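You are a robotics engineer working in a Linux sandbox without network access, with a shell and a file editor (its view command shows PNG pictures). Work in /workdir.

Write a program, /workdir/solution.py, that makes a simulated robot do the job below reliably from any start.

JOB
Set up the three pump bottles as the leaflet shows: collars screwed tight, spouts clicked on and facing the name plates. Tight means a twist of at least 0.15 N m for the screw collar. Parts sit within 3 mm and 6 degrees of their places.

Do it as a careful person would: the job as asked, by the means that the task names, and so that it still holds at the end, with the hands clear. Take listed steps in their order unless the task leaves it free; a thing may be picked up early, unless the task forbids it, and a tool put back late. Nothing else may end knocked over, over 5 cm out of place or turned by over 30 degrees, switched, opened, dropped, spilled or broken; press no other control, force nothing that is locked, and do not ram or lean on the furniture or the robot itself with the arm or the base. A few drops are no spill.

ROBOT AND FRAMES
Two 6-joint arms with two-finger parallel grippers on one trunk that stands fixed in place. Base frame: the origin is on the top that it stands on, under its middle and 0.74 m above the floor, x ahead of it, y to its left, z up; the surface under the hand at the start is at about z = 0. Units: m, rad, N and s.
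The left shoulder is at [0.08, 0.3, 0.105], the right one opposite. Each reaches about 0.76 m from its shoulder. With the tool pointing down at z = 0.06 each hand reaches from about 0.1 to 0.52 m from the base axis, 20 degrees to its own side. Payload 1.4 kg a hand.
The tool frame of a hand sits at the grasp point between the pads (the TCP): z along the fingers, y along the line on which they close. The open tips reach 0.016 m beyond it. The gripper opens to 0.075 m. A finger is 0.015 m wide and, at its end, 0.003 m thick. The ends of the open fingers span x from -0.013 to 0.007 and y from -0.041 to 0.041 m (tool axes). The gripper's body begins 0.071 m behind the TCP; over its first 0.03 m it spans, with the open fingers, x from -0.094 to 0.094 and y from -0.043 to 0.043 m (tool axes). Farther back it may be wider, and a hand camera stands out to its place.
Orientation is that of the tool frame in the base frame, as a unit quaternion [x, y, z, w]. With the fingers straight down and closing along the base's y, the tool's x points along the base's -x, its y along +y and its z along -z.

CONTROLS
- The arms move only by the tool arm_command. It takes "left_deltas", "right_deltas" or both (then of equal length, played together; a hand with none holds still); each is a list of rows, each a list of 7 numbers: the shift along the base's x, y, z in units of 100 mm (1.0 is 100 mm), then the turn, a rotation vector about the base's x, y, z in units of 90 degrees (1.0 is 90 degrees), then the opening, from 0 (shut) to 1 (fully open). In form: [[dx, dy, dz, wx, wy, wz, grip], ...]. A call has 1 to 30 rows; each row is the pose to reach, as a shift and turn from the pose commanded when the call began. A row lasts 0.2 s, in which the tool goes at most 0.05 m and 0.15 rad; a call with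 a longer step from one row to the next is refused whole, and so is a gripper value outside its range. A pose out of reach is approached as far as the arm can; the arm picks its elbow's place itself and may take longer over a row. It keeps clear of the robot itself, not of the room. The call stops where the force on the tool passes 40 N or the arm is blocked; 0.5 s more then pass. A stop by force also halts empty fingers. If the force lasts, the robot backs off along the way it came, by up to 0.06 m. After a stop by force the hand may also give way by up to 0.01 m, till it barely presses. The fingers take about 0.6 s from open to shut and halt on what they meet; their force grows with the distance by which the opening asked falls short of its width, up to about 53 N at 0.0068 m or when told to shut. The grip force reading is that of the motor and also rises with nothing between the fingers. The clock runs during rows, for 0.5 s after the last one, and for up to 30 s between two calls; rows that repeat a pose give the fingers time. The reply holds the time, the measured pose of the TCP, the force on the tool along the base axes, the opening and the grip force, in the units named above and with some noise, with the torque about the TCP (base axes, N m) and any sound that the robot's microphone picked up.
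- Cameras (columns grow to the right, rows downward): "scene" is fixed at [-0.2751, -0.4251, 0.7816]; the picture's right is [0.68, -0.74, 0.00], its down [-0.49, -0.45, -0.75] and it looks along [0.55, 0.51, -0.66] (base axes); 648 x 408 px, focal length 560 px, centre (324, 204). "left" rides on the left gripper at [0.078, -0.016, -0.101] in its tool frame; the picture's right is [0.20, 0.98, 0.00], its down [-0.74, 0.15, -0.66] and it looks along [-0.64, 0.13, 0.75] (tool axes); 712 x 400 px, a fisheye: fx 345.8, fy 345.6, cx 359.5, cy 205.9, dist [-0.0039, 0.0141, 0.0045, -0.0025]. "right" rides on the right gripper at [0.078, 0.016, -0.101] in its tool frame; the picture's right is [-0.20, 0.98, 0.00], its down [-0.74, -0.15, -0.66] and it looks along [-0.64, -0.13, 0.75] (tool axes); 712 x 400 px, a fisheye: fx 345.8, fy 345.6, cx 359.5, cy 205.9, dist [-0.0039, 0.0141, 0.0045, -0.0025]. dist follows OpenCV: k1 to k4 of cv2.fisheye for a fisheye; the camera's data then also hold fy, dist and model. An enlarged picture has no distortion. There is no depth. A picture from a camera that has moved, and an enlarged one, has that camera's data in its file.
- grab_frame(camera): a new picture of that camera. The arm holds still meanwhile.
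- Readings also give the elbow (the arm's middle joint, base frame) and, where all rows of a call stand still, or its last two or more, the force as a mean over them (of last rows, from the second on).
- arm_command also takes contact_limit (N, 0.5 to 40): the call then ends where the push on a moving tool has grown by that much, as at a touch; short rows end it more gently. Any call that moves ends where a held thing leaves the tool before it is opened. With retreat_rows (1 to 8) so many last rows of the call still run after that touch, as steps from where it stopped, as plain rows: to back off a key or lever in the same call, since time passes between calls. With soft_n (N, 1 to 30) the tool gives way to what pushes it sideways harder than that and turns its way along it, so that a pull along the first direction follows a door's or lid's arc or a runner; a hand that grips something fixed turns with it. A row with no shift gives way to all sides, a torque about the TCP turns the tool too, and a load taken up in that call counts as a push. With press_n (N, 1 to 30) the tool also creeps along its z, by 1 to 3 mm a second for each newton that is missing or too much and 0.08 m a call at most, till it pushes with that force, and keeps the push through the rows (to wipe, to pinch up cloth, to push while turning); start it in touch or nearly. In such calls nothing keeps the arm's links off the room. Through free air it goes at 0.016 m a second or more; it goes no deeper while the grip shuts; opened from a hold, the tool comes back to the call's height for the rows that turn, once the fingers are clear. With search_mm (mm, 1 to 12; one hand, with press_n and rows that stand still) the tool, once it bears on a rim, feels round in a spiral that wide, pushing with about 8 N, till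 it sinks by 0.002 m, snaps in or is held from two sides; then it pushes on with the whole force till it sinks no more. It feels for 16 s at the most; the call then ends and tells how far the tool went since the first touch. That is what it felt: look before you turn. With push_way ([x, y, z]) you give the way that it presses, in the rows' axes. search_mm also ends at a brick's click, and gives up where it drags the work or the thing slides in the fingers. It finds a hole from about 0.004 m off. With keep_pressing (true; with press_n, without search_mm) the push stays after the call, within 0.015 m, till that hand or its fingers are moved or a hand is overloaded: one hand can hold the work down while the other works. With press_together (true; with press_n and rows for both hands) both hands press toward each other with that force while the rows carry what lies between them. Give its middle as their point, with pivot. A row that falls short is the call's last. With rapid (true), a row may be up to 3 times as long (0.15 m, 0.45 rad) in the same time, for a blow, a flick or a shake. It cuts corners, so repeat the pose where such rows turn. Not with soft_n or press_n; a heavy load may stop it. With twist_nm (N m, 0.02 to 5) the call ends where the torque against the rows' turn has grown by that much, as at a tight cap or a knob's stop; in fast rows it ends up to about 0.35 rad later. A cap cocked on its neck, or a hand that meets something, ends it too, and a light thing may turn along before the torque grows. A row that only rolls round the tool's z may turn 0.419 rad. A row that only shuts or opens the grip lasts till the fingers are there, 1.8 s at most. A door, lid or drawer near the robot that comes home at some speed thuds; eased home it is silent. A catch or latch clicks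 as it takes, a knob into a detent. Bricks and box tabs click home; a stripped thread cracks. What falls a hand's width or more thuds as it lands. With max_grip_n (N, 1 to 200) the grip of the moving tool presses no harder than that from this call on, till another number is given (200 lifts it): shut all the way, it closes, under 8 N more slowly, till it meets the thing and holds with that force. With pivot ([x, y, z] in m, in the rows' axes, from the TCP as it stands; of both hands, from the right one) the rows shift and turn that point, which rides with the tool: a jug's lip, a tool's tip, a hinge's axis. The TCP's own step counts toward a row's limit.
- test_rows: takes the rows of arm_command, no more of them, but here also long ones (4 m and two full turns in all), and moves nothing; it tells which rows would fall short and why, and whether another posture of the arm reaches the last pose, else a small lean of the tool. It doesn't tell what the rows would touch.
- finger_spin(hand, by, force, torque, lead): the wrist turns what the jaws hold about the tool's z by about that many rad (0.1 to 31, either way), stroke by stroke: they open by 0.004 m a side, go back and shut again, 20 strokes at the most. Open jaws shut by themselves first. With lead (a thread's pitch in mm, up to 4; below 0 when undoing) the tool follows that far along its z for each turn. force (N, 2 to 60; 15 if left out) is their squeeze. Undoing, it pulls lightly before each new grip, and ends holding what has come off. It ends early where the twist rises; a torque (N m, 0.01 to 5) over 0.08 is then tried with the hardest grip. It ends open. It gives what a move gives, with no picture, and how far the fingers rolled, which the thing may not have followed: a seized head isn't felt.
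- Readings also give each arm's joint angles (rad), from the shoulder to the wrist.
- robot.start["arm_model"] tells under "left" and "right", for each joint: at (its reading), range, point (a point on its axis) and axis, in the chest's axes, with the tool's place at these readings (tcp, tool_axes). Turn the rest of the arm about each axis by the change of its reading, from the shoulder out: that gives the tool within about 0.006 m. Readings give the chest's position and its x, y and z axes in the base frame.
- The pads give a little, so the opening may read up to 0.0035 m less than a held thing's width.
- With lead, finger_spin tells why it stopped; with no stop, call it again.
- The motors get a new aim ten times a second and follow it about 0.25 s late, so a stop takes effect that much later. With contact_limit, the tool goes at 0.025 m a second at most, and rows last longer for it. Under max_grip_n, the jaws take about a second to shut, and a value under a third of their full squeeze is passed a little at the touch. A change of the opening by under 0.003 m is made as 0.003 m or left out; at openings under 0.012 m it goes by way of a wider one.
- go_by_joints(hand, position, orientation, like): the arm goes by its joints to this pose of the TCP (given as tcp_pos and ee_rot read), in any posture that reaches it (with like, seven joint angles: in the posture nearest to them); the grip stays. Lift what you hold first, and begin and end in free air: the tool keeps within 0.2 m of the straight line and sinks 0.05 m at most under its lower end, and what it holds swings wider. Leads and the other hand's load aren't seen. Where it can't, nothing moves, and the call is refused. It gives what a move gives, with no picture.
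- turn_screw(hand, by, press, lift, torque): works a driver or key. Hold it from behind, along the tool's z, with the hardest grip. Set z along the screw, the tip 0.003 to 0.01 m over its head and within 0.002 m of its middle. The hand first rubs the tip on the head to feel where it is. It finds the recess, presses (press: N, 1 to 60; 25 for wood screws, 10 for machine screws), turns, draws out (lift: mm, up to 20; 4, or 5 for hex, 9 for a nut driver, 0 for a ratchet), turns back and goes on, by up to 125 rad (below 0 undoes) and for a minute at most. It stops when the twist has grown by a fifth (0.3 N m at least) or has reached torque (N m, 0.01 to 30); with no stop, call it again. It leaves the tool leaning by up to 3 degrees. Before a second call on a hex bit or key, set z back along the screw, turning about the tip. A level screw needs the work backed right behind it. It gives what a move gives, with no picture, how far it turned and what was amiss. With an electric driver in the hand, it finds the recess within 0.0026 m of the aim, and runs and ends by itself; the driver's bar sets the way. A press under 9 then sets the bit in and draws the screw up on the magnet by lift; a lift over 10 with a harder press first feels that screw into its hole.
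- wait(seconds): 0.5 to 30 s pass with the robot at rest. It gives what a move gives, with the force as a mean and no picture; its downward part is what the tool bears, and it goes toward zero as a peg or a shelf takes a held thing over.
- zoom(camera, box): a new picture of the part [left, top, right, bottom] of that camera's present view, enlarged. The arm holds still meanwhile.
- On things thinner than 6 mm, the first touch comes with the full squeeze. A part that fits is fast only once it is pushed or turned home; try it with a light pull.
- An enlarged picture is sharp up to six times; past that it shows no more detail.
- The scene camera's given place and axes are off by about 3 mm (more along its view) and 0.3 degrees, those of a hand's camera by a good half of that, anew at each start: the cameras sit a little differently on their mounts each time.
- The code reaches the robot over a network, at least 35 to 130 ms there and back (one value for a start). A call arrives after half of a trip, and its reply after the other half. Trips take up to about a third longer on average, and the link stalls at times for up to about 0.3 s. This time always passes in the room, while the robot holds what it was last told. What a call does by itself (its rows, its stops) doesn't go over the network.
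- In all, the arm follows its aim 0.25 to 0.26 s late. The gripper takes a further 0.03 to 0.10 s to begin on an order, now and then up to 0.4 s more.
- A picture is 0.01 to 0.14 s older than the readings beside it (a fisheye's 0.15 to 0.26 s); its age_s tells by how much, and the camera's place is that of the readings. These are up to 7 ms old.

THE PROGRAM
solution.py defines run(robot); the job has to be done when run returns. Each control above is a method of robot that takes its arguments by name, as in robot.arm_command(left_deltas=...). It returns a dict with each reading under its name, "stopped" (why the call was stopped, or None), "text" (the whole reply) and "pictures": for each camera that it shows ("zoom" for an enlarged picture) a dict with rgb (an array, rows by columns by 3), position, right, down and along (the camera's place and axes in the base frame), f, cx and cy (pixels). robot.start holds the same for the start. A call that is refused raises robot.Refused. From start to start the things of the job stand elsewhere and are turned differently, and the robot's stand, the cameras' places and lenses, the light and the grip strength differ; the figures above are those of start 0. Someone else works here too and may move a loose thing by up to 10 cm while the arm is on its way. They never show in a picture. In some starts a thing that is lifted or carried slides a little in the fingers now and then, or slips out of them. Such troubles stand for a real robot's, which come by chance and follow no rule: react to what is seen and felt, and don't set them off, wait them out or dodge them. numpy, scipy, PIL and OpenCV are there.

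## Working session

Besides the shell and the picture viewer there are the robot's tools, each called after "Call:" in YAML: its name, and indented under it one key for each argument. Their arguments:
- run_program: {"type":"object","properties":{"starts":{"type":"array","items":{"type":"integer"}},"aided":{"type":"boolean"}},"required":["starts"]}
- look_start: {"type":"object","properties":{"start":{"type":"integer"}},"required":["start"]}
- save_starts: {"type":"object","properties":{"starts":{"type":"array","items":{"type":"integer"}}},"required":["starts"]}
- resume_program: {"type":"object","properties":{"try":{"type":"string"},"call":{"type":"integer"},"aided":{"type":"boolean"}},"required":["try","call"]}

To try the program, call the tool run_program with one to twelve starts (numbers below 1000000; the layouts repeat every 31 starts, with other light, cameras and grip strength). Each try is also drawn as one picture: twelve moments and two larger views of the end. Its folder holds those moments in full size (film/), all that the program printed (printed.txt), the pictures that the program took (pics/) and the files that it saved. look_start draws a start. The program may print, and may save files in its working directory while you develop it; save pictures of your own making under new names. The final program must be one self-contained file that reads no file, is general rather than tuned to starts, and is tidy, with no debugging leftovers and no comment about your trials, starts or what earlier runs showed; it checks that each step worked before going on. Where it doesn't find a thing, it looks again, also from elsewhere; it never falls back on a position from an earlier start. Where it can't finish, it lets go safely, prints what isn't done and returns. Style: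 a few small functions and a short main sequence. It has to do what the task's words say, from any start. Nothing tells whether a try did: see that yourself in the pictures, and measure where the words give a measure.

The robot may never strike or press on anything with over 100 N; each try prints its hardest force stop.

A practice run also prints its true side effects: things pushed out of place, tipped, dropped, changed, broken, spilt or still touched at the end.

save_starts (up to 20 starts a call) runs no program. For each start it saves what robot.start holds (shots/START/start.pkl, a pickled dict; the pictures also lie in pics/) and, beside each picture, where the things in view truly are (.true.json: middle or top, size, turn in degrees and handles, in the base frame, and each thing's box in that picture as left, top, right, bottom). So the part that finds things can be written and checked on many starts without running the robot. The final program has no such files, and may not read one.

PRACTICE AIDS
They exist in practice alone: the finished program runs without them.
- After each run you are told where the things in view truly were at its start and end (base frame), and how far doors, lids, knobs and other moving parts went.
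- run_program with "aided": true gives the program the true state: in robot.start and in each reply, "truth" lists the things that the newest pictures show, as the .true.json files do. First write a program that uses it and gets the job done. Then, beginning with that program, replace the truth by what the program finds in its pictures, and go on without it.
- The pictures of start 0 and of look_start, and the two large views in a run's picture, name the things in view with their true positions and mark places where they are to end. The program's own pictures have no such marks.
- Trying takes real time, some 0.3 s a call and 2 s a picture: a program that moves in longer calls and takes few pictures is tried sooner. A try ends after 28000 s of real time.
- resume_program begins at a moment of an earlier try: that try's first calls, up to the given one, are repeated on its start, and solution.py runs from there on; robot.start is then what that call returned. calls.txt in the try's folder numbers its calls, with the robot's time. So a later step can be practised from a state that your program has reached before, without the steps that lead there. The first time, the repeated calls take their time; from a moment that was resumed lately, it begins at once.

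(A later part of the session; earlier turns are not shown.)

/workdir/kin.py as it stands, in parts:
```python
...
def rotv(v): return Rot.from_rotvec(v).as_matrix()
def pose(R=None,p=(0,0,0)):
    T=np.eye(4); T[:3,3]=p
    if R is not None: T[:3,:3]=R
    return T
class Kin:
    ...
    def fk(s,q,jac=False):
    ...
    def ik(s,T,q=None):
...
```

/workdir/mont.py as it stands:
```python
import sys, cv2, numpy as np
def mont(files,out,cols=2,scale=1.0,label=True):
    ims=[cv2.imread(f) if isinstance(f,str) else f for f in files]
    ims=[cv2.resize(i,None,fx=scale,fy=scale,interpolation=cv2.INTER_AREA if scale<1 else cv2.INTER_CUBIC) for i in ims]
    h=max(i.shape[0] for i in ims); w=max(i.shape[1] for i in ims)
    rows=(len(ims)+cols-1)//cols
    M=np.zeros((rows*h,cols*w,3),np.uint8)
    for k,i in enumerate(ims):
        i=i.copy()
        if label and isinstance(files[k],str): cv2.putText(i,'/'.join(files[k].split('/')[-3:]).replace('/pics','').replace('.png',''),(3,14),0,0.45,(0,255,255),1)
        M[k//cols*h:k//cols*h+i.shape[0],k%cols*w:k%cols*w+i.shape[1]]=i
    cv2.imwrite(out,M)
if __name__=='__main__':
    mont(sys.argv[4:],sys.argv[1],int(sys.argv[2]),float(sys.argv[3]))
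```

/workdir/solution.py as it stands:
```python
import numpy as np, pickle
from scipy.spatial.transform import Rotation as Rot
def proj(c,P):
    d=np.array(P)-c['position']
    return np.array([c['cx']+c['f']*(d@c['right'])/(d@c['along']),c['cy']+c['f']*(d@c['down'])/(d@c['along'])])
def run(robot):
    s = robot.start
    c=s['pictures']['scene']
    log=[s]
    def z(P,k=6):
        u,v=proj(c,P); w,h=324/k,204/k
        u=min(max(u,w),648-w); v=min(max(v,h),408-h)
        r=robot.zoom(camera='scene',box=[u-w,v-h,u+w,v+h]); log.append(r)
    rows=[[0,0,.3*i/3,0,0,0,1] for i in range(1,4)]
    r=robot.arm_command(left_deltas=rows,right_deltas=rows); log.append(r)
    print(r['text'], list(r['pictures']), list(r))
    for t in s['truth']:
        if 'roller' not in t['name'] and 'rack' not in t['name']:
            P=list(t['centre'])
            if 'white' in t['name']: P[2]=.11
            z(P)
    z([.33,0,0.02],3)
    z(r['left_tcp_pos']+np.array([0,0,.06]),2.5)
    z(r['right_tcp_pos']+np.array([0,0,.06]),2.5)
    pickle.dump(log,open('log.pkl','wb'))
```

View /tmp/m.png

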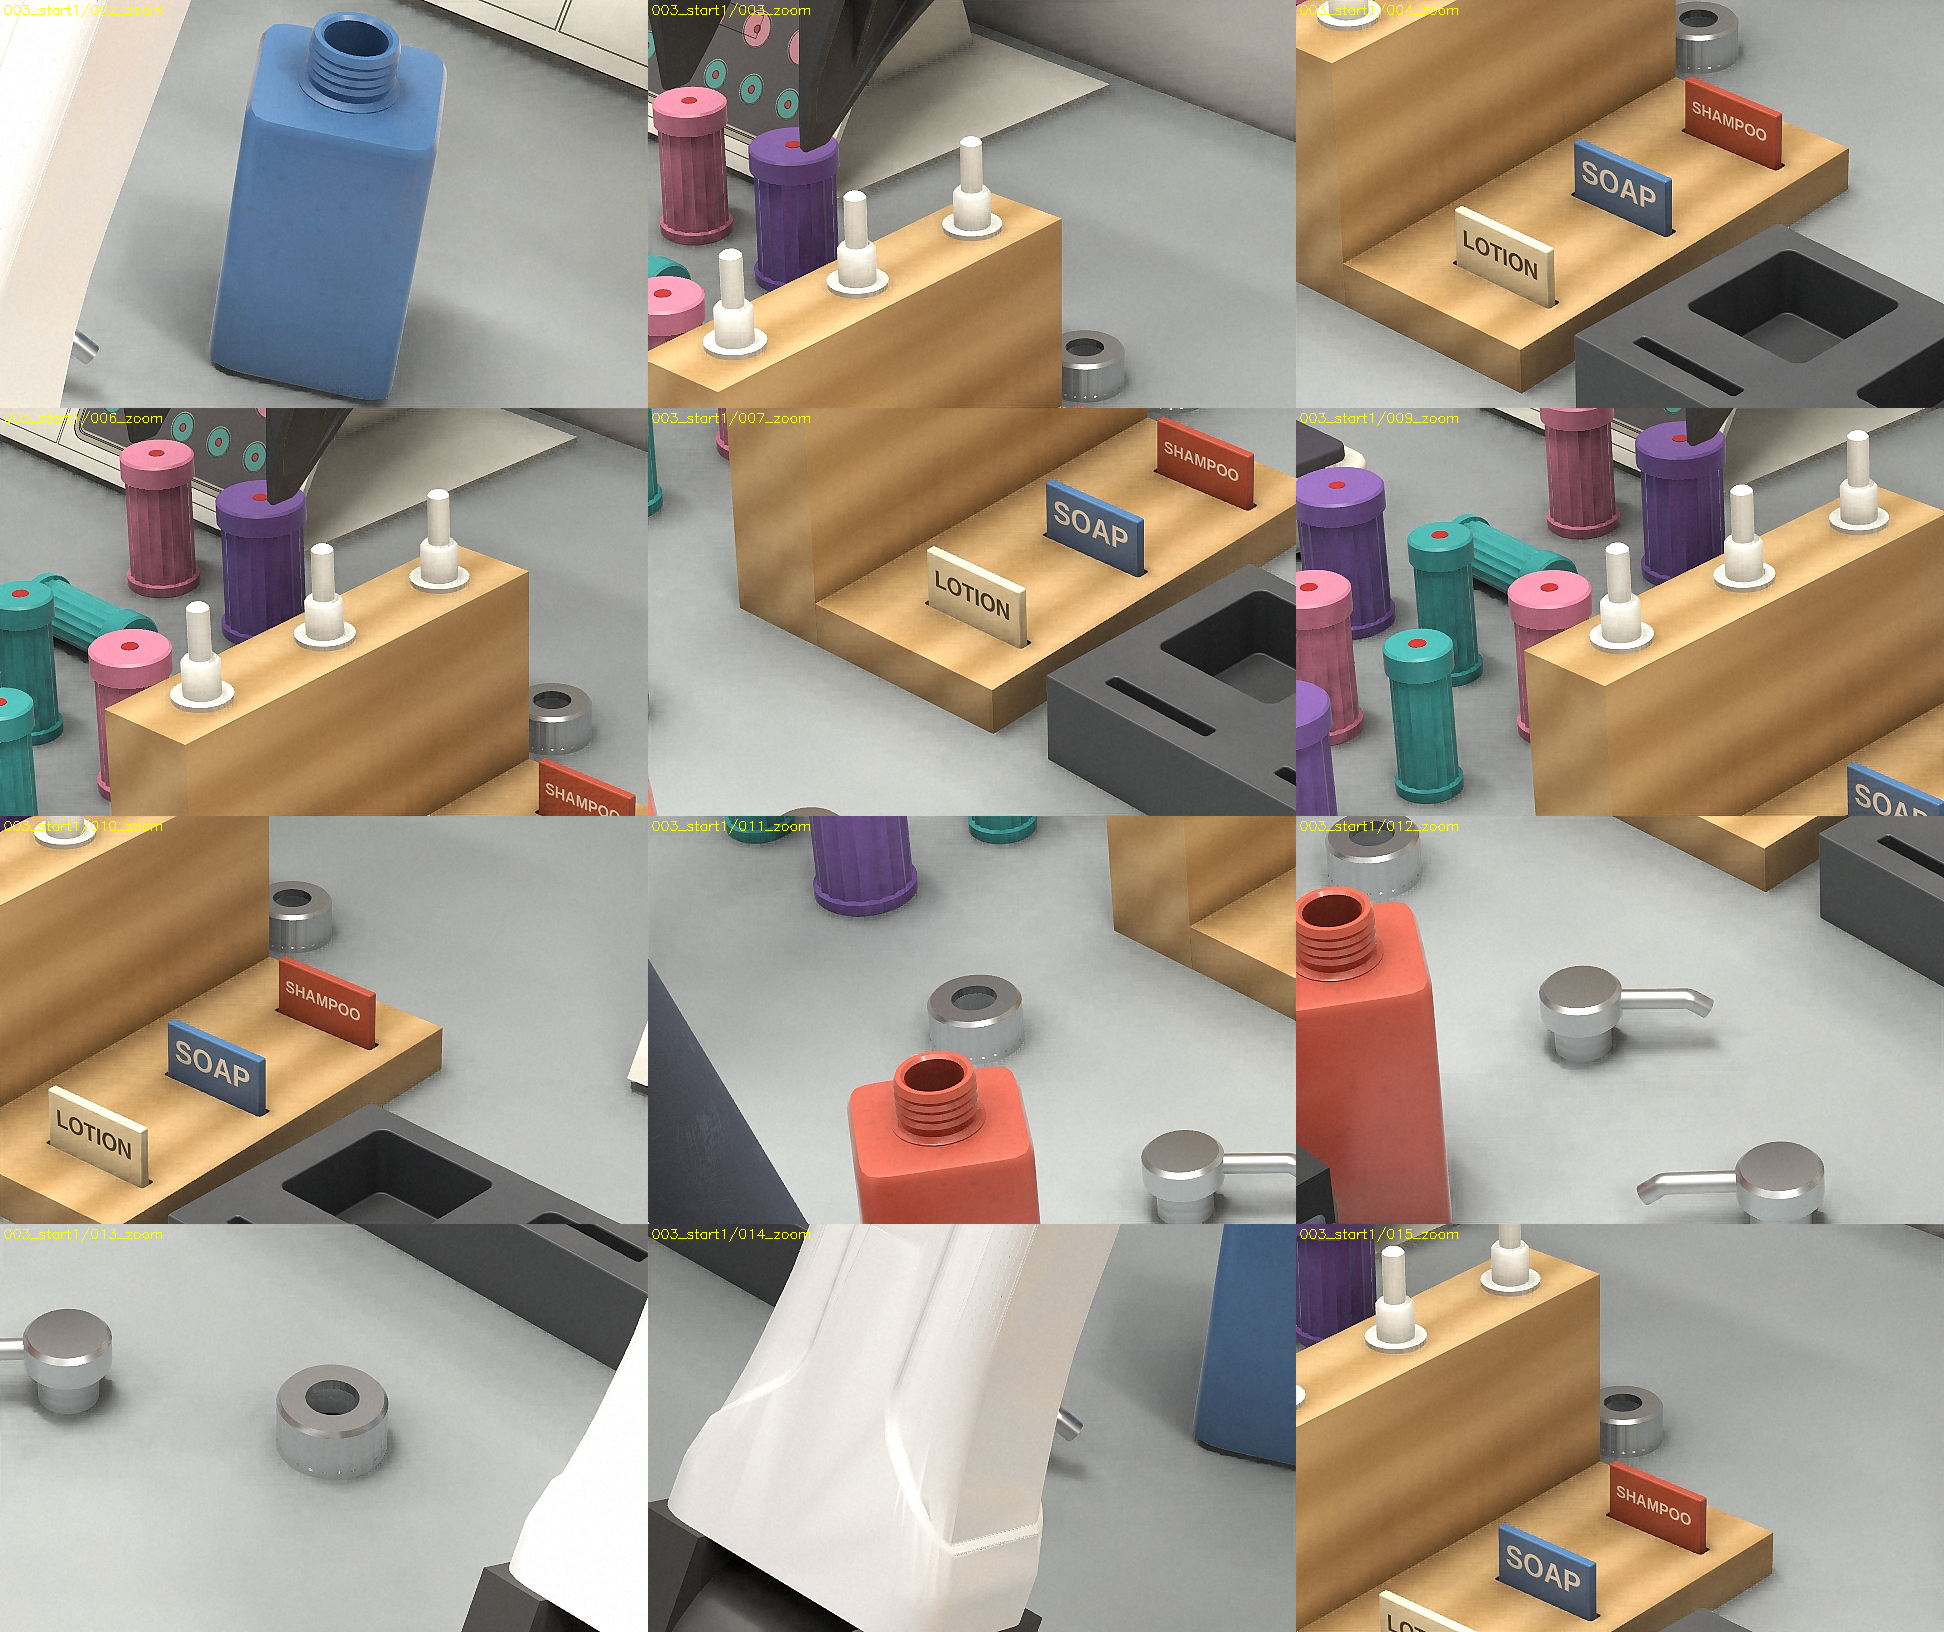

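```bash
cd /workdir; python3 mont.py /tmp/m.png 3 1 runs/003_start1/pics/0{17,18,19}_zoom.png runs/003_start7/pics/0{17,18,19}_zoom.png runs/003_start7/pics/0{02,04,12}_zoom.png; cat runs/003_start7/pics/017_zoom.json
```

```text
{"position": [-0.1269, 0.0233, 0.9656], "right": [-0.2535, -0.9673, 0.0], "down": [-0.8721, 0.2285, -0.4327], "along": [0.4186, -0.1097, -0.9015], "f": 1564.4, "cx": 463.5, "cy": 195.9, "age_s": 0.026}
```

View /tmp/m.png

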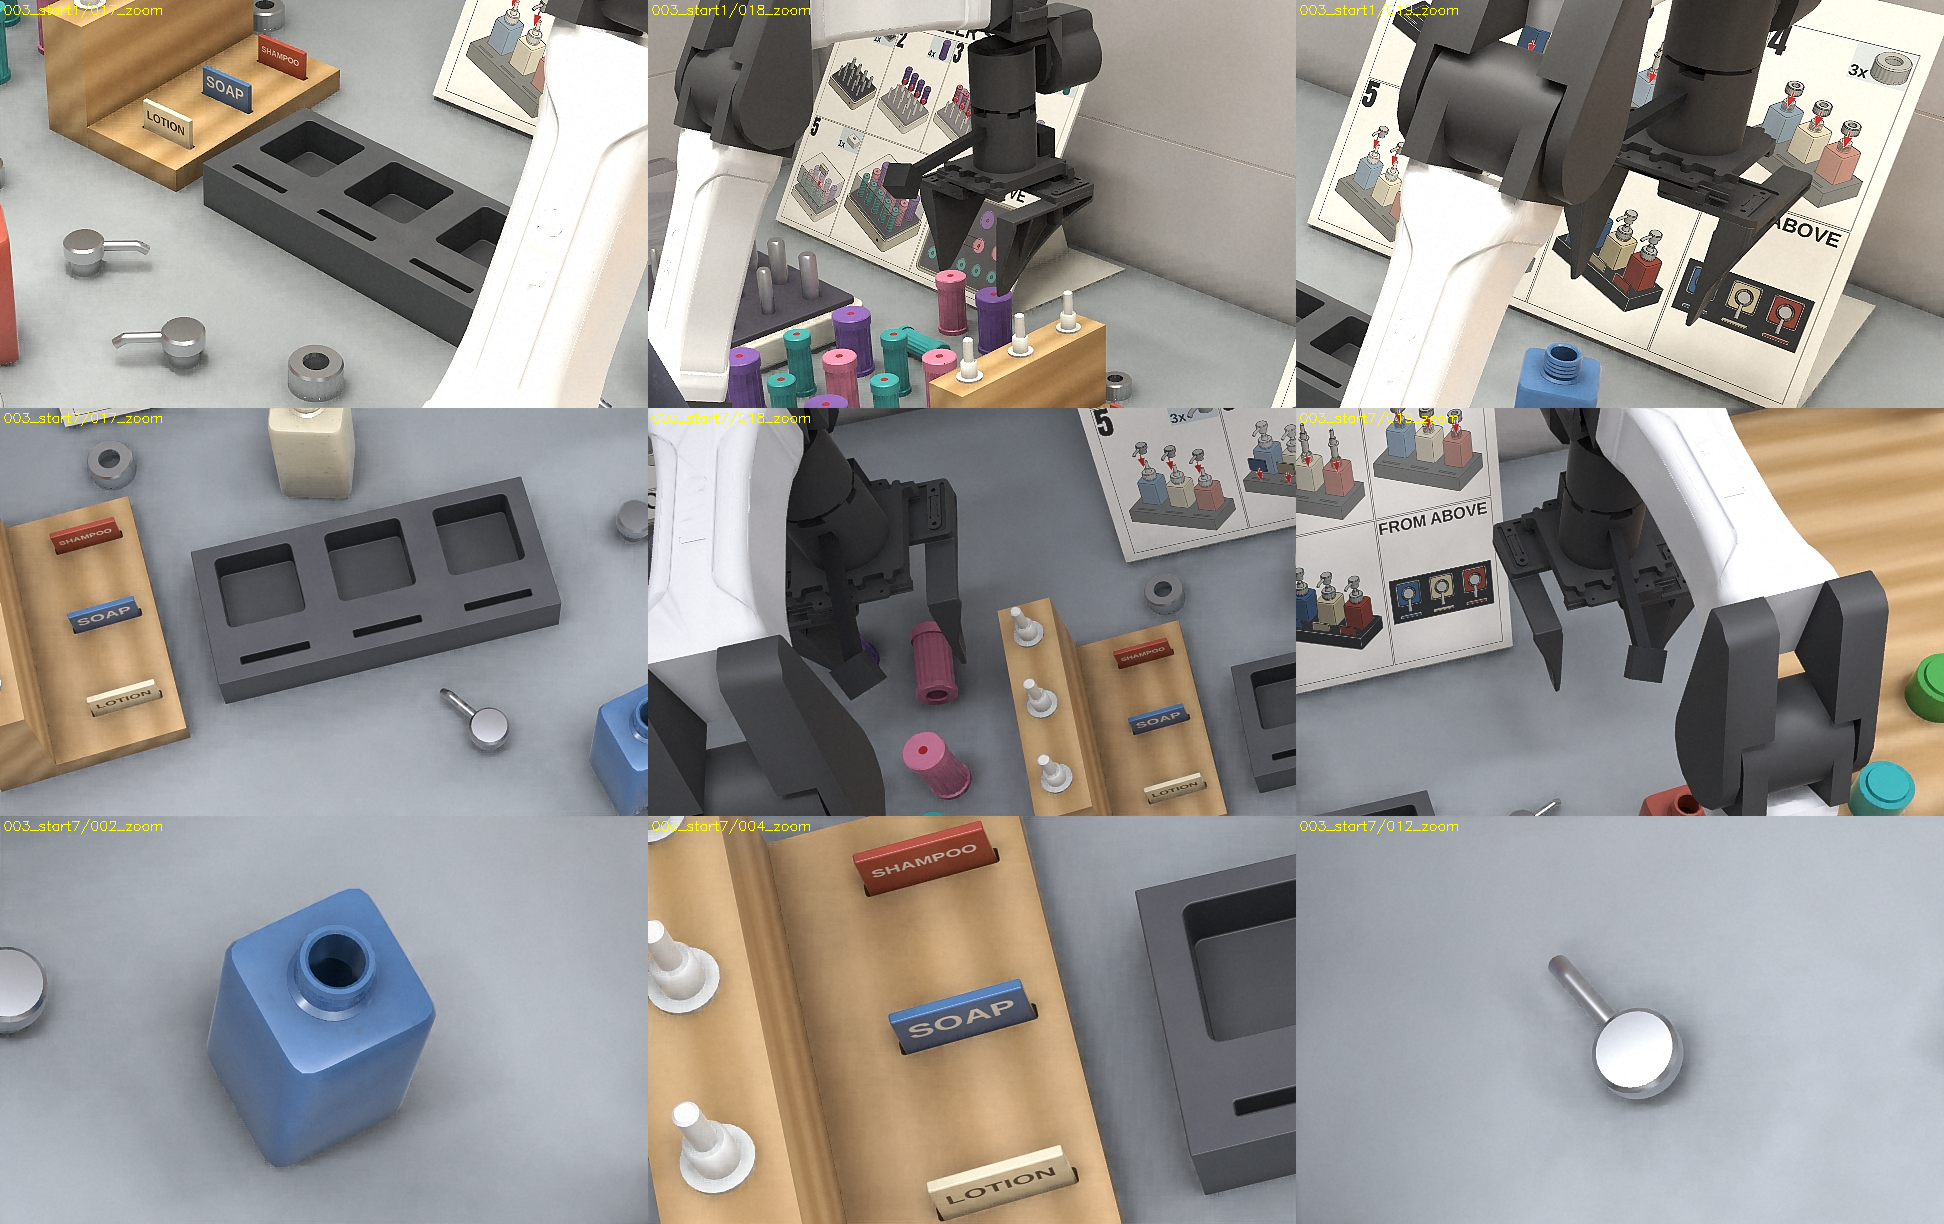

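```bash
cd /workdir; cat > meas.py <<'EOF'
import json, numpy as np
np.set_printoptions(precision=1,suppress=True,linewidth=160)
def cam(f):
    c=json.load(open(f)); return {k:np.array(v) if isinstance(v,list) else v for k,v in c.items()}
def ray(c,u,v): return c['along']+c['right']*(u-c['cx'])/c['f']+c['down']*(v-c['cy'])/c['f']
def bp(c,u,v,z):
    d=ray(c,u,v); return (c['position']+d*(z-c['position'][2])/d[2])
def hz(c,u,v,P):
    d=ray(c,u,v); t=((P[:2]-c['position'][:2])@d[:2])/(d[:2]@d[:2]); return (c['position']+t*d)[2]
if __name__=='__main__':
    c=cam('runs/001_start0/pics/007_zoom.json')
    B=bp(c,427,1610-1224,0); print('tray h',hz(c,431,1567-1224,B)*1000)
    c=cam('runs/003_start7/pics/017_zoom.json')
    h=.026
    C=np.array([bp(c,u,v-408,h) for u,v in [(192,552),(521,478),(560,601),(221,684)]])
    print(C*1000, [np.linalg.norm(C[i]-C[i-1])*1000 for i in range(4)])
    O=C.mean(0); ey=(C[0]+C[3]-C[1]-C[2]); ey/=np.linalg.norm(ey); ex=np.cross(ey,[0,0,1]); print(np.degrees(np.arctan2(ex[1],ex[0])))
    loc=lambda P:np.array([(P-O)@ex,(P-O)@ey,P[2]])*1000
    for n,u,v in [('p1 far',254,551),('p1 near',266,619),('p1 left',219,594),('p1 right',301,576),('p2 left',329,570),('p2 right',411,552),('p3 left',437,546),('p3 right',519,527),('s1 l',241,660),('s1 r',311,645),('s2 l',354,634),('s2 r',422,618),('s3 l',465,608),('s3 r',532,592)]:
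        print(n,loc(bp(c,u,v-408,h)))
    for P in ([.42,.214,0],[.358,.211,0],[.296,.208,0],[.423,.142,0],[.361,.139,0],[.299,.136,0]): print(loc(np.array(P)))
    c=cam('runs/003_start1/pics/007_zoom.json')
    B=bp(c,993-648,733-408,0); print('rack low h',B*1000,hz(c,993-648,689-408,B)*1000)
    B2=bp(c,740-648,607-408,0); B3=bp(c,818-648,646-408,0); print(B2*1000,B3*1000,np.linalg.norm(B-B2),np.linalg.norm(B3-B2))
    c=cam('runs/003_start1/pics/006_zoom.json')
    for u,v in [(105,709),(185,744),(528,572)]: print(bp(c,u,v-408,.098)*1000)
    c=cam('runs/003_start1/pics/004_zoom.json')
    T=bp(c,1786-1296,226,h); print('tray corner',T*1000)
    T=bp(c,1783-1296,250,h); print('pocket floor',hz(c,1779-1296,312,T)*1000)
EOF
python3 meas.py
```

```text
tray h 31.326424403623875
[[ 393.7   76.9   26. ]
 [ 392.9 -154.1   26. ]
 [ 295.2 -153.8   26. ]
 [ 293.5   76.1   26. ]] [np.float64(100.21678756705546), np.float64(230.99775472813613), np.float64(97.75697430150313), np.float64(229.96997192254454)]
0.11157886122739163
p1 far [40.1 74.8 26. ]
p1 near [-11.8  77.2  26. ]
p1 left [ 14.3 103.9  26. ]
p1 right [13.5 48.  26. ]
p2 left [13.1 28.8 26. ]
p2 right [ 12.2 -27.8  26. ]
p3 left [ 12.2 -46.   26. ]
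p3 right [  12.1 -103.7   26. ]
s1 l [-36.7  99.1  26. ]
s1 r [-37.9  52.4  26. ]
s2 l [-37.4  23.3  26. ]
s2 r [-37.5 -23.   26. ]
s3 l [-37.7 -52.4  26. ]
s3 r [-37.7 -98.8  26. ]
[ 76.7 252.6   0. ]
[ 14.7 249.7   0. ]
[-47.3 246.8   0. ]
[ 79.5 180.6   0. ]
[ 17.5 177.7   0. ]
[-44.5 174.8   0. ]
rack low h [291.8 100.3   0. ] 17.844111371594362
[283.2 224.2   0. ] [285.9 184.3   0. ] 0.12416158379066247 0.039968965850101304
[282.4 224.4  98. ]
[285.2 185.2  98. ]
[466.1 197.9  98. ]
tray corner [404.6  82.3  26. ]
pocket floor 0.28569772907360846
```

```bash
cd /workdir; cat > exp1.py <<'EOF'
LOG=[]
def rec(tag,r,**k):
    LOG.append(dict(tag=tag,r=r,**k)); return r
def quat(R): return Rot.from_matrix(R).as_quat().tolist()
def reading(r,h): return pose(Rot.from_quat(r[h+'_ee_rot']).as_matrix(),r[h+'_tcp_pos'])
def qs(r,h): return np.array(r[h+'_joint angles'])[[0,1,3,4,5,6]]
def tool(p,yaw,tilt): return pose(rotv([0,0,yaw])@rotv([0,-tilt,0])@np.diag([-1.,1,-1]),p)
class Arm:
    def __init__(s,robot,h):
        s.robot=robot; s.h=h; s.k=Kin(robot.start,h); s.grip=1
    def home(s,T):
        r=rec('joints',s.robot.go_by_joints(hand=s.h,position=T[:3,3].tolist(),orientation=quat(T[:3,:3])),hand=s.h,cmd=T); s.cmd=T; s.q=s.k.ik(T); return r
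    def rows(s,Ts,**kw):
        rows=[[*((T[:3,3]-s.cmd[:3,3])*10),*(Rot.from_matrix(T[:3,:3]@s.cmd[:3,:3].T).as_rotvec()/(np.pi/2)),s.grip] for T in Ts]
        r=s.robot.arm_command(**{s.h+'_deltas':[[float(x) for x in w] for w in rows]},**kw); s.cmd=Ts[-1]; s.q=s.k.ik(s.cmd,s.q)
        return rec('rows',r,hand=s.h,cmd=s.cmd,qc=s.q)
    def goq(s,q):
        q0=s.q
        for n in range(2,200):
            Ts=[s.k.fk(q0+(q-q0)*(.5-.5*np.cos(np.pi*i/n))) for i in range(n+1)]
            if all(np.linalg.norm(a[:3,3]-b[:3,3])<.04 and Rot.from_matrix(a[:3,:3].T@b[:3,:3]).magnitude()<.14 for a,b in zip(Ts,Ts[1:])): break
        Ts=Ts[1:]
        for i in range(0,len(Ts),30): r=s.rows(Ts[i:i+30])
        return r
def run(robot):
    rec('start',robot.start)
    rng=np.random.default_rng(1)
    try:
        arms={h:Arm(robot,h) for h in ('left','right')}
        park={}
        for h,sg in (('left',1),('right',-1)):
            r=arms[h].home(tool([.36,.3*sg,.21],0,.5)); print(r['text'])
            park[h]=arms[h].k.ik(tool([.2,.5*sg,.22],sg*1.,.5))
            arms[h].goq(park[h])
        rec('scene',robot.grab_frame(camera='scene'))
        for h,sg in (('left',1),('right',-1)):
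            a=arms[h]; a.goq(a.k.ik(tool([.36,.3*sg,.25],0,.6)))
            n=0
            while n<22:
                p=np.array([rng.uniform(.2,.4),rng.uniform(-.12,.1),rng.uniform(.15,.24)])
                az=np.arctan2(p[1]-.3*sg,p[0]-.06)
                T=tool(p,az+rng.uniform(-1.6,1.6),0); T[:3,:3]=rotv(np.array([np.sin(az),-np.cos(az),0])*rng.uniform(0,.6))@T[:3,:3]
                q=a.k.ik(T,a.q)
                if q is None or (q<a.k.range[:,0]+.05).any() or (q>a.k.range[:,1]-.05).any(): continue
                c=T@np.array([.078,0,-.101,1]); d=np.array([.34,0,.03])-c[:3]; d/=np.linalg.norm(d)
                if d@(T[:3,:3]@[-.5,0,.86])<.9: continue
                n+=1
                r=a.goq(q)
                rec('pic',robot.wait(seconds=.5))
                rec('pic',robot.grab_frame(camera=h),hand=h,cmd=a.cmd,qc=a.q)
                if n%7==0:
                    rec('zoom',robot.zoom(camera=h,box=[200,20,520,220]),hand=h)
                    for i,d in enumerate([1,1,1,-1,-1,-1,-1,1,2,-4,4]):
                        T=a.cmd.copy(); T[n//7-1,3]+=d*.002; a.rows([T])
                        if i in(2,6): rec('pic',robot.grab_frame(camera=h),hand=h,cmd=a.cmd,qc=a.q)
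            a.goq(a.k.ik(tool([.36,.3*sg,.25],0,.6))); a.goq(park[h])
    finally:
        pickle.dump(LOG,open('log.pkl','wb'))
EOF
(sed '/^if __name__/,$d' kin.py; cat exp1.py) > solution.py
```

```text
(no output)
```

Call:
run_program:
  starts: [7,5]

```text
start 7: the program ran to its end; ended at 287 s after 228 calls; force stops 0; side effects: none; picture: runs/004_start7/film.png
truly, at the start (base frame, m): blue square bottle middle [0.175, -0.174, 0.052], turned 12.0 degrees; white pump middle [0.42, 0.214, 0.072], turned 93.0 degrees; blue name plate middle [0.361, 0.139, 0.024], turned -87.0 degrees; cream square bottle middle [0.451, -0.023, 0.052], turned 163.0 degrees; white pump middle [0.358, 0.211, 0.072], turned 93.0 degrees; cream name plate middle [0.299, 0.136, 0.024], turned -87.0 degrees; red square bottle middle [0.289, -0.33, 0.052], turned 94.0 degrees; white pump middle [0.296, 0.208, 0.072], turned 93.0 degrees; red name plate middle [0.423, 0.142, 0.024], turned -87.0 degrees; screw collar middle [0.131, -0.015, 0.008], turned 103.0 degrees; pump spout middle [0.158, 0.184, 0.011], turned 120.0 degrees; screw collar middle [0.127, 0.062, 0.008], turned -85.0 degrees; pump spout middle [0.235, -0.08, 0.011], turned 124.0 degrees; screw collar middle [0.487, 0.118, 0.008], turned -75.0 degrees; pump spout middle [0.352, -0.238, 0.011], turned 23.0 degrees; medium hair roller middle [0.363, 0.311, 0.031], turned 90.0 degrees
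truly, at the end (base frame, m): blue square bottle middle [0.175, -0.174, 0.052], turned 12.0 degrees; white pump middle [0.42, 0.214, 0.072], turned 93.0 degrees; blue name plate middle [0.361, 0.139, 0.024], turned -87.0 degrees; cream square bottle middle [0.451, -0.023, 0.052], turned 163.0 degrees; white pump middle [0.358, 0.211, 0.072], turned 93.0 degrees; cream name plate middle [0.299, 0.136, 0.024], turned -87.0 degrees; red square bottle middle [0.289, -0.33, 0.052], turned 94.0 degrees; white pump middle [0.296, 0.208, 0.072], turned 93.0 degrees; red name plate middle [0.423, 0.142, 0.024], turned -87.0 degrees; screw collar middle [0.131, -0.015, 0.008], turned 103.0 degrees; pump spout middle [0.158, 0.184, 0.011], turned 120.0 degrees; screw collar middle [0.127, 0.062, 0.008], turned -85.0 degrees; pump spout middle [0.235, -0.08, 0.011], turned 124.0 degrees; screw collar middle [0.487, 0.118, 0.008], turned -75.0 degrees; pump spout middle [0.352, -0.238, 0.011], turned 23.0 degrees; large hair roller middle [0.235, 0.445, 0.031], turned 90.0 degrees
time: 1.1
left_tcp_pos: [0.3536, 0.296, 0.2166]
left_ee_rot: [-0.002, 0.97, -0.007, 0.241]
left_ft_force: [0.0, -1.2, 4.6]
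left_ft_torque: [-0.08, 0.15, 0.05]
left_grip_width: 0.075
left_gripper_force: 0.0
left_joint angles: [0.007, -0.145, 0.0, 1.62, 1.18, 1.56, 0.014]
left_elbow: [0.042, 0.3, 0.3658]
right_tcp_pos: [0.3977, -0.2938, 0.1242]
right_ee_rot: [0.002, 1.0, 0.006, -0.007]
right_ft_force: [-0.7, -0.2, 0.4]
right_ft_torque: [0.0, -0.01, 0.04]
right_grip_width: 0.075
right_gripper_force: 0.1
right_joint angles: [0.01, 0.443, 0.0, 1.286, 1.424, 1.559, 0.014]
right_elbow: [0.193, -0.2989, 0.343]
chest position: [-0.0, -0.0001, 0.1049]
chest axes: [[1.0, 0.0001, 0.0], [-0.0001, 1.0, 0.0], [0.0, 0.0, 1.0]]
time: 5.3
left_tcp_pos: [0.2068, 0.5032, 0.2212]
left_ee_rot: [-0.456, 0.854, 0.117, 0.223]
left_ft_force: [3.0, 3.3, 4.1]
left_ft_torque: [0.05, -0.06, -0.09]
left_grip_width: 0.075
left_gripper_force: 0.1
left_joint angles: [-0.941, -0.312, 0.0, 1.733, 1.213, 1.587, 0.035]
left_elbow: [0.0241, 0.25, 0.3561]
right_tcp_pos: [0.3525, -0.2958, 0.2155]
right_ee_rot: [0.0, 0.971, 0.008, 0.239]
right_ft_force: [1.1, 1.0, 3.3]
right_ft_torque: [0.1, 0.11, -0.02]
right_grip_width: 0.075
right_gripper_force: 0.0
right_joint angles: [0.005, -0.147, 0.0, 1.623, 1.182, 1.557, 0.009]
right_elbow: [0.042, -0.3, 0.3661]
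chest position: [-0.0, -0.0001, 0.1049]
chest axes: [[1.0, -0.0001, 0.0], [0.0001, 1.0, 0.0], [0.0, 0.0, 1.0]]

start 5: the program ran to its end; ended at 293 s after 228 calls; force stops 0; side effects: none; picture: runs/004_start5/film.png
truly, at the start (base frame, m): blue square bottle middle [0.164, -0.251, 0.052], turned 66.0 degrees; white pump middle [0.471, 0.145, 0.072], turned 85.0 degrees; blue name plate middle [0.402, 0.079, 0.024], turned -95.0 degrees; cream square bottle middle [0.468, -0.083, 0.052], turned -117.0 degrees; white pump middle [0.409, 0.151, 0.072], turned 85.0 degrees; cream name plate middle [0.341, 0.085, 0.024], turned -95.0 degrees; red square bottle middle [0.458, -0.218, 0.052], turned -107.0 degrees; white pump middle [0.347, 0.156, 0.072], turned 85.0 degrees; red name plate middle [0.464, 0.073, 0.024], turned -95.0 degrees; screw collar middle [0.155, -0.021, 0.008], turned -62.0 degrees; pump spout middle [0.245, -0.084, 0.011], turned -158.0 degrees; screw collar middle [0.19, 0.13, 0.008], turned 48.0 degrees; pump spout middle [0.421, -0.352, 0.011], turned -46.0 degrees; screw collar middle [0.224, -0.009, 0.008], turned 136.0 degrees; pump spout middle [0.169, -0.129, 0.011], turned 113.0 degrees; small hair roller middle [0.363, 0.278, 0.031], turned 90.0 degrees
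truly, at the end (base frame, m): blue square bottle middle [0.164, -0.251, 0.052], turned 66.0 degrees; white pump middle [0.471, 0.145, 0.072], turned 85.0 degrees; blue name plate middle [0.402, 0.079, 0.024], turned -95.0 degrees; cream square bottle middle [0.468, -0.083, 0.052], turned -117.0 degrees; white pump middle [0.409, 0.151, 0.072], turned 85.0 degrees; cream name plate middle [0.341, 0.085, 0.024], turned -95.0 degrees; red square bottle middle [0.458, -0.218, 0.052], turned -107.0 degrees; white pump middle [0.347, 0.156, 0.072], turned 85.0 degrees; red name plate middle [0.464, 0.073, 0.024], turned -95.0 degrees; screw collar middle [0.155, -0.021, 0.008], turned -62.0 degrees; pump spout middle [0.245, -0.084, 0.011], turned -158.0 degrees; screw collar middle [0.19, 0.13, 0.008], turned 48.0 degrees; pump spout middle [0.421, -0.352, 0.011], turned -46.0 degrees; screw collar middle [0.224, -0.009, 0.008], turned 136.0 degrees; pump spout middle [0.169, -0.129, 0.011], turned 113.0 degrees; toy duck middle [0.21, -0.62, 0.021], turned -60.0 degrees
time: 1.2
left_tcp_pos: [0.3558, 0.2972, 0.2172]
left_ee_rot: [-0.003, 0.969, -0.008, 0.248]
left_ft_force: [0.9, -0.7, 4.4]
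left_ft_torque: [-0.11, 0.12, 0.07]
left_grip_width: 0.075
left_gripper_force: 0.0
left_joint angles: [0.0, -0.148, 0.0, 1.625, 1.164, 1.557, 0.01]
left_elbow: [0.0409, 0.2999, 0.3659]
right_tcp_pos: [0.3979, -0.2941, 0.1273]
right_ee_rot: [0.001, 1.0, 0.006, -0.001]
right_ft_force: [0.2, 0.2, 0.6]
right_ft_torque: [-0.05, -0.02, 0.01]
right_grip_width: 0.075
right_gripper_force: 0.2
right_joint angles: [0.009, 0.435, 0.0, 1.285, 1.424, 1.559, 0.012]
right_elbow: [0.191, -0.2989, 0.3449]
chest position: [0.0001, 0.0, 0.105]
chest axes: [[1.0, 0.0, 0.0], [0.0, 1.0, 0.0], [0.0, 0.0, 1.0]]
time: 5.4
left_tcp_pos: [0.2033, 0.5049, 0.2221]
left_ee_rot: [-0.467, 0.848, 0.122, 0.22]
left_ft_force: [3.4, 2.6, 4.0]
left_ft_torque: [0.09, -0.04, 0.12]
left_grip_width: 0.075
left_gripper_force: 0.0
left_joint angles: [-0.949, -0.314, 0.0, 1.73, 1.216, 1.6, 0.051]
left_elbow: [0.0242, 0.25, 0.356]
right_tcp_pos: [0.3531, -0.2965, 0.2184]
right_ee_rot: [0.0, 0.97, 0.009, 0.245]
right_ft_force: [0.9, 1.0, 4.2]
right_ft_torque: [0.1, 0.15, -0.02]
right_grip_width: 0.075
right_gripper_force: 0.1
right_joint angles: [0.002, -0.152, 0.0, 1.62, 1.178, 1.555, 0.005]
right_elbow: [0.0399, -0.3, 0.3659]
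chest position: [0.0001, 0.0, 0.105]
chest axes: [[1.0, -0.0001, 0.0], [0.0001, 1.0, 0.0], [0.0, 0.0, 1.0]]
```

```bash
cd /workdir; ls runs/004_start7/pics/*.png | xargs -n1 basename | tr '\n' ' '; python3 mont.py /tmp/m.png 3 0.9 $(ls runs/004_start7/pics/*_left.png | sed -n '2,7p') $(ls runs/004_start7/pics/*_right.png | sed -n '2,4p') $(ls runs/004_start7/pics/*_zoom.png | sed -n '1,2p') $(ls runs/004_start7/pics/*_scene.png | sed -n '2p'); cat $(ls runs/004_start7/pics/*_zoom.json | head -1)
```

```text
000_left.png 000_right.png 000_scene.png 006_scene.png 011_left.png 015_left.png 019_left.png 022_left.png 026_left.png 030_left.png 034_left.png 035_zoom.png 039_left.png 045_left.png 053_left.png 056_left.png 060_left.png 063_left.png 067_left.png 070_left.png 074_left.png 075_zoom.png 079_left.png 085_left.png 093_left.png 098_left.png 102_left.png 105_left.png 109_left.png 112_left.png 116_left.png 117_zoom.png 121_left.png 127_left.png 135_left.png 142_right.png 146_right.png 149_right.png 153_right.png 156_right.png 160_right.png 163_right.png 164_zoom.png 169_right.png 174_right.png 182_right.png 185_right.png 188_right.png 192_right.png 195_right.png 198_right.png 202_right.png 203_zoom.png 207_right.png 212_right.png 220_right.png 223_right.png 226_right.png 230_right.png 233_right.png 236_right.png 239_right.png 240_zoom.png 244_right.png 250_right.png 257_right.png {"position": [0.2026, -0.0435, 0.2695], "right": [-0.7158, 0.6821, -0.1496], "down": [0.4606, 0.6222, 0.633], "along": [0.5249, 0.3841, -0.7595], "f": 637.7, "cx": 354.6, "cy": 548.9, "age_s": 0.189}
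```

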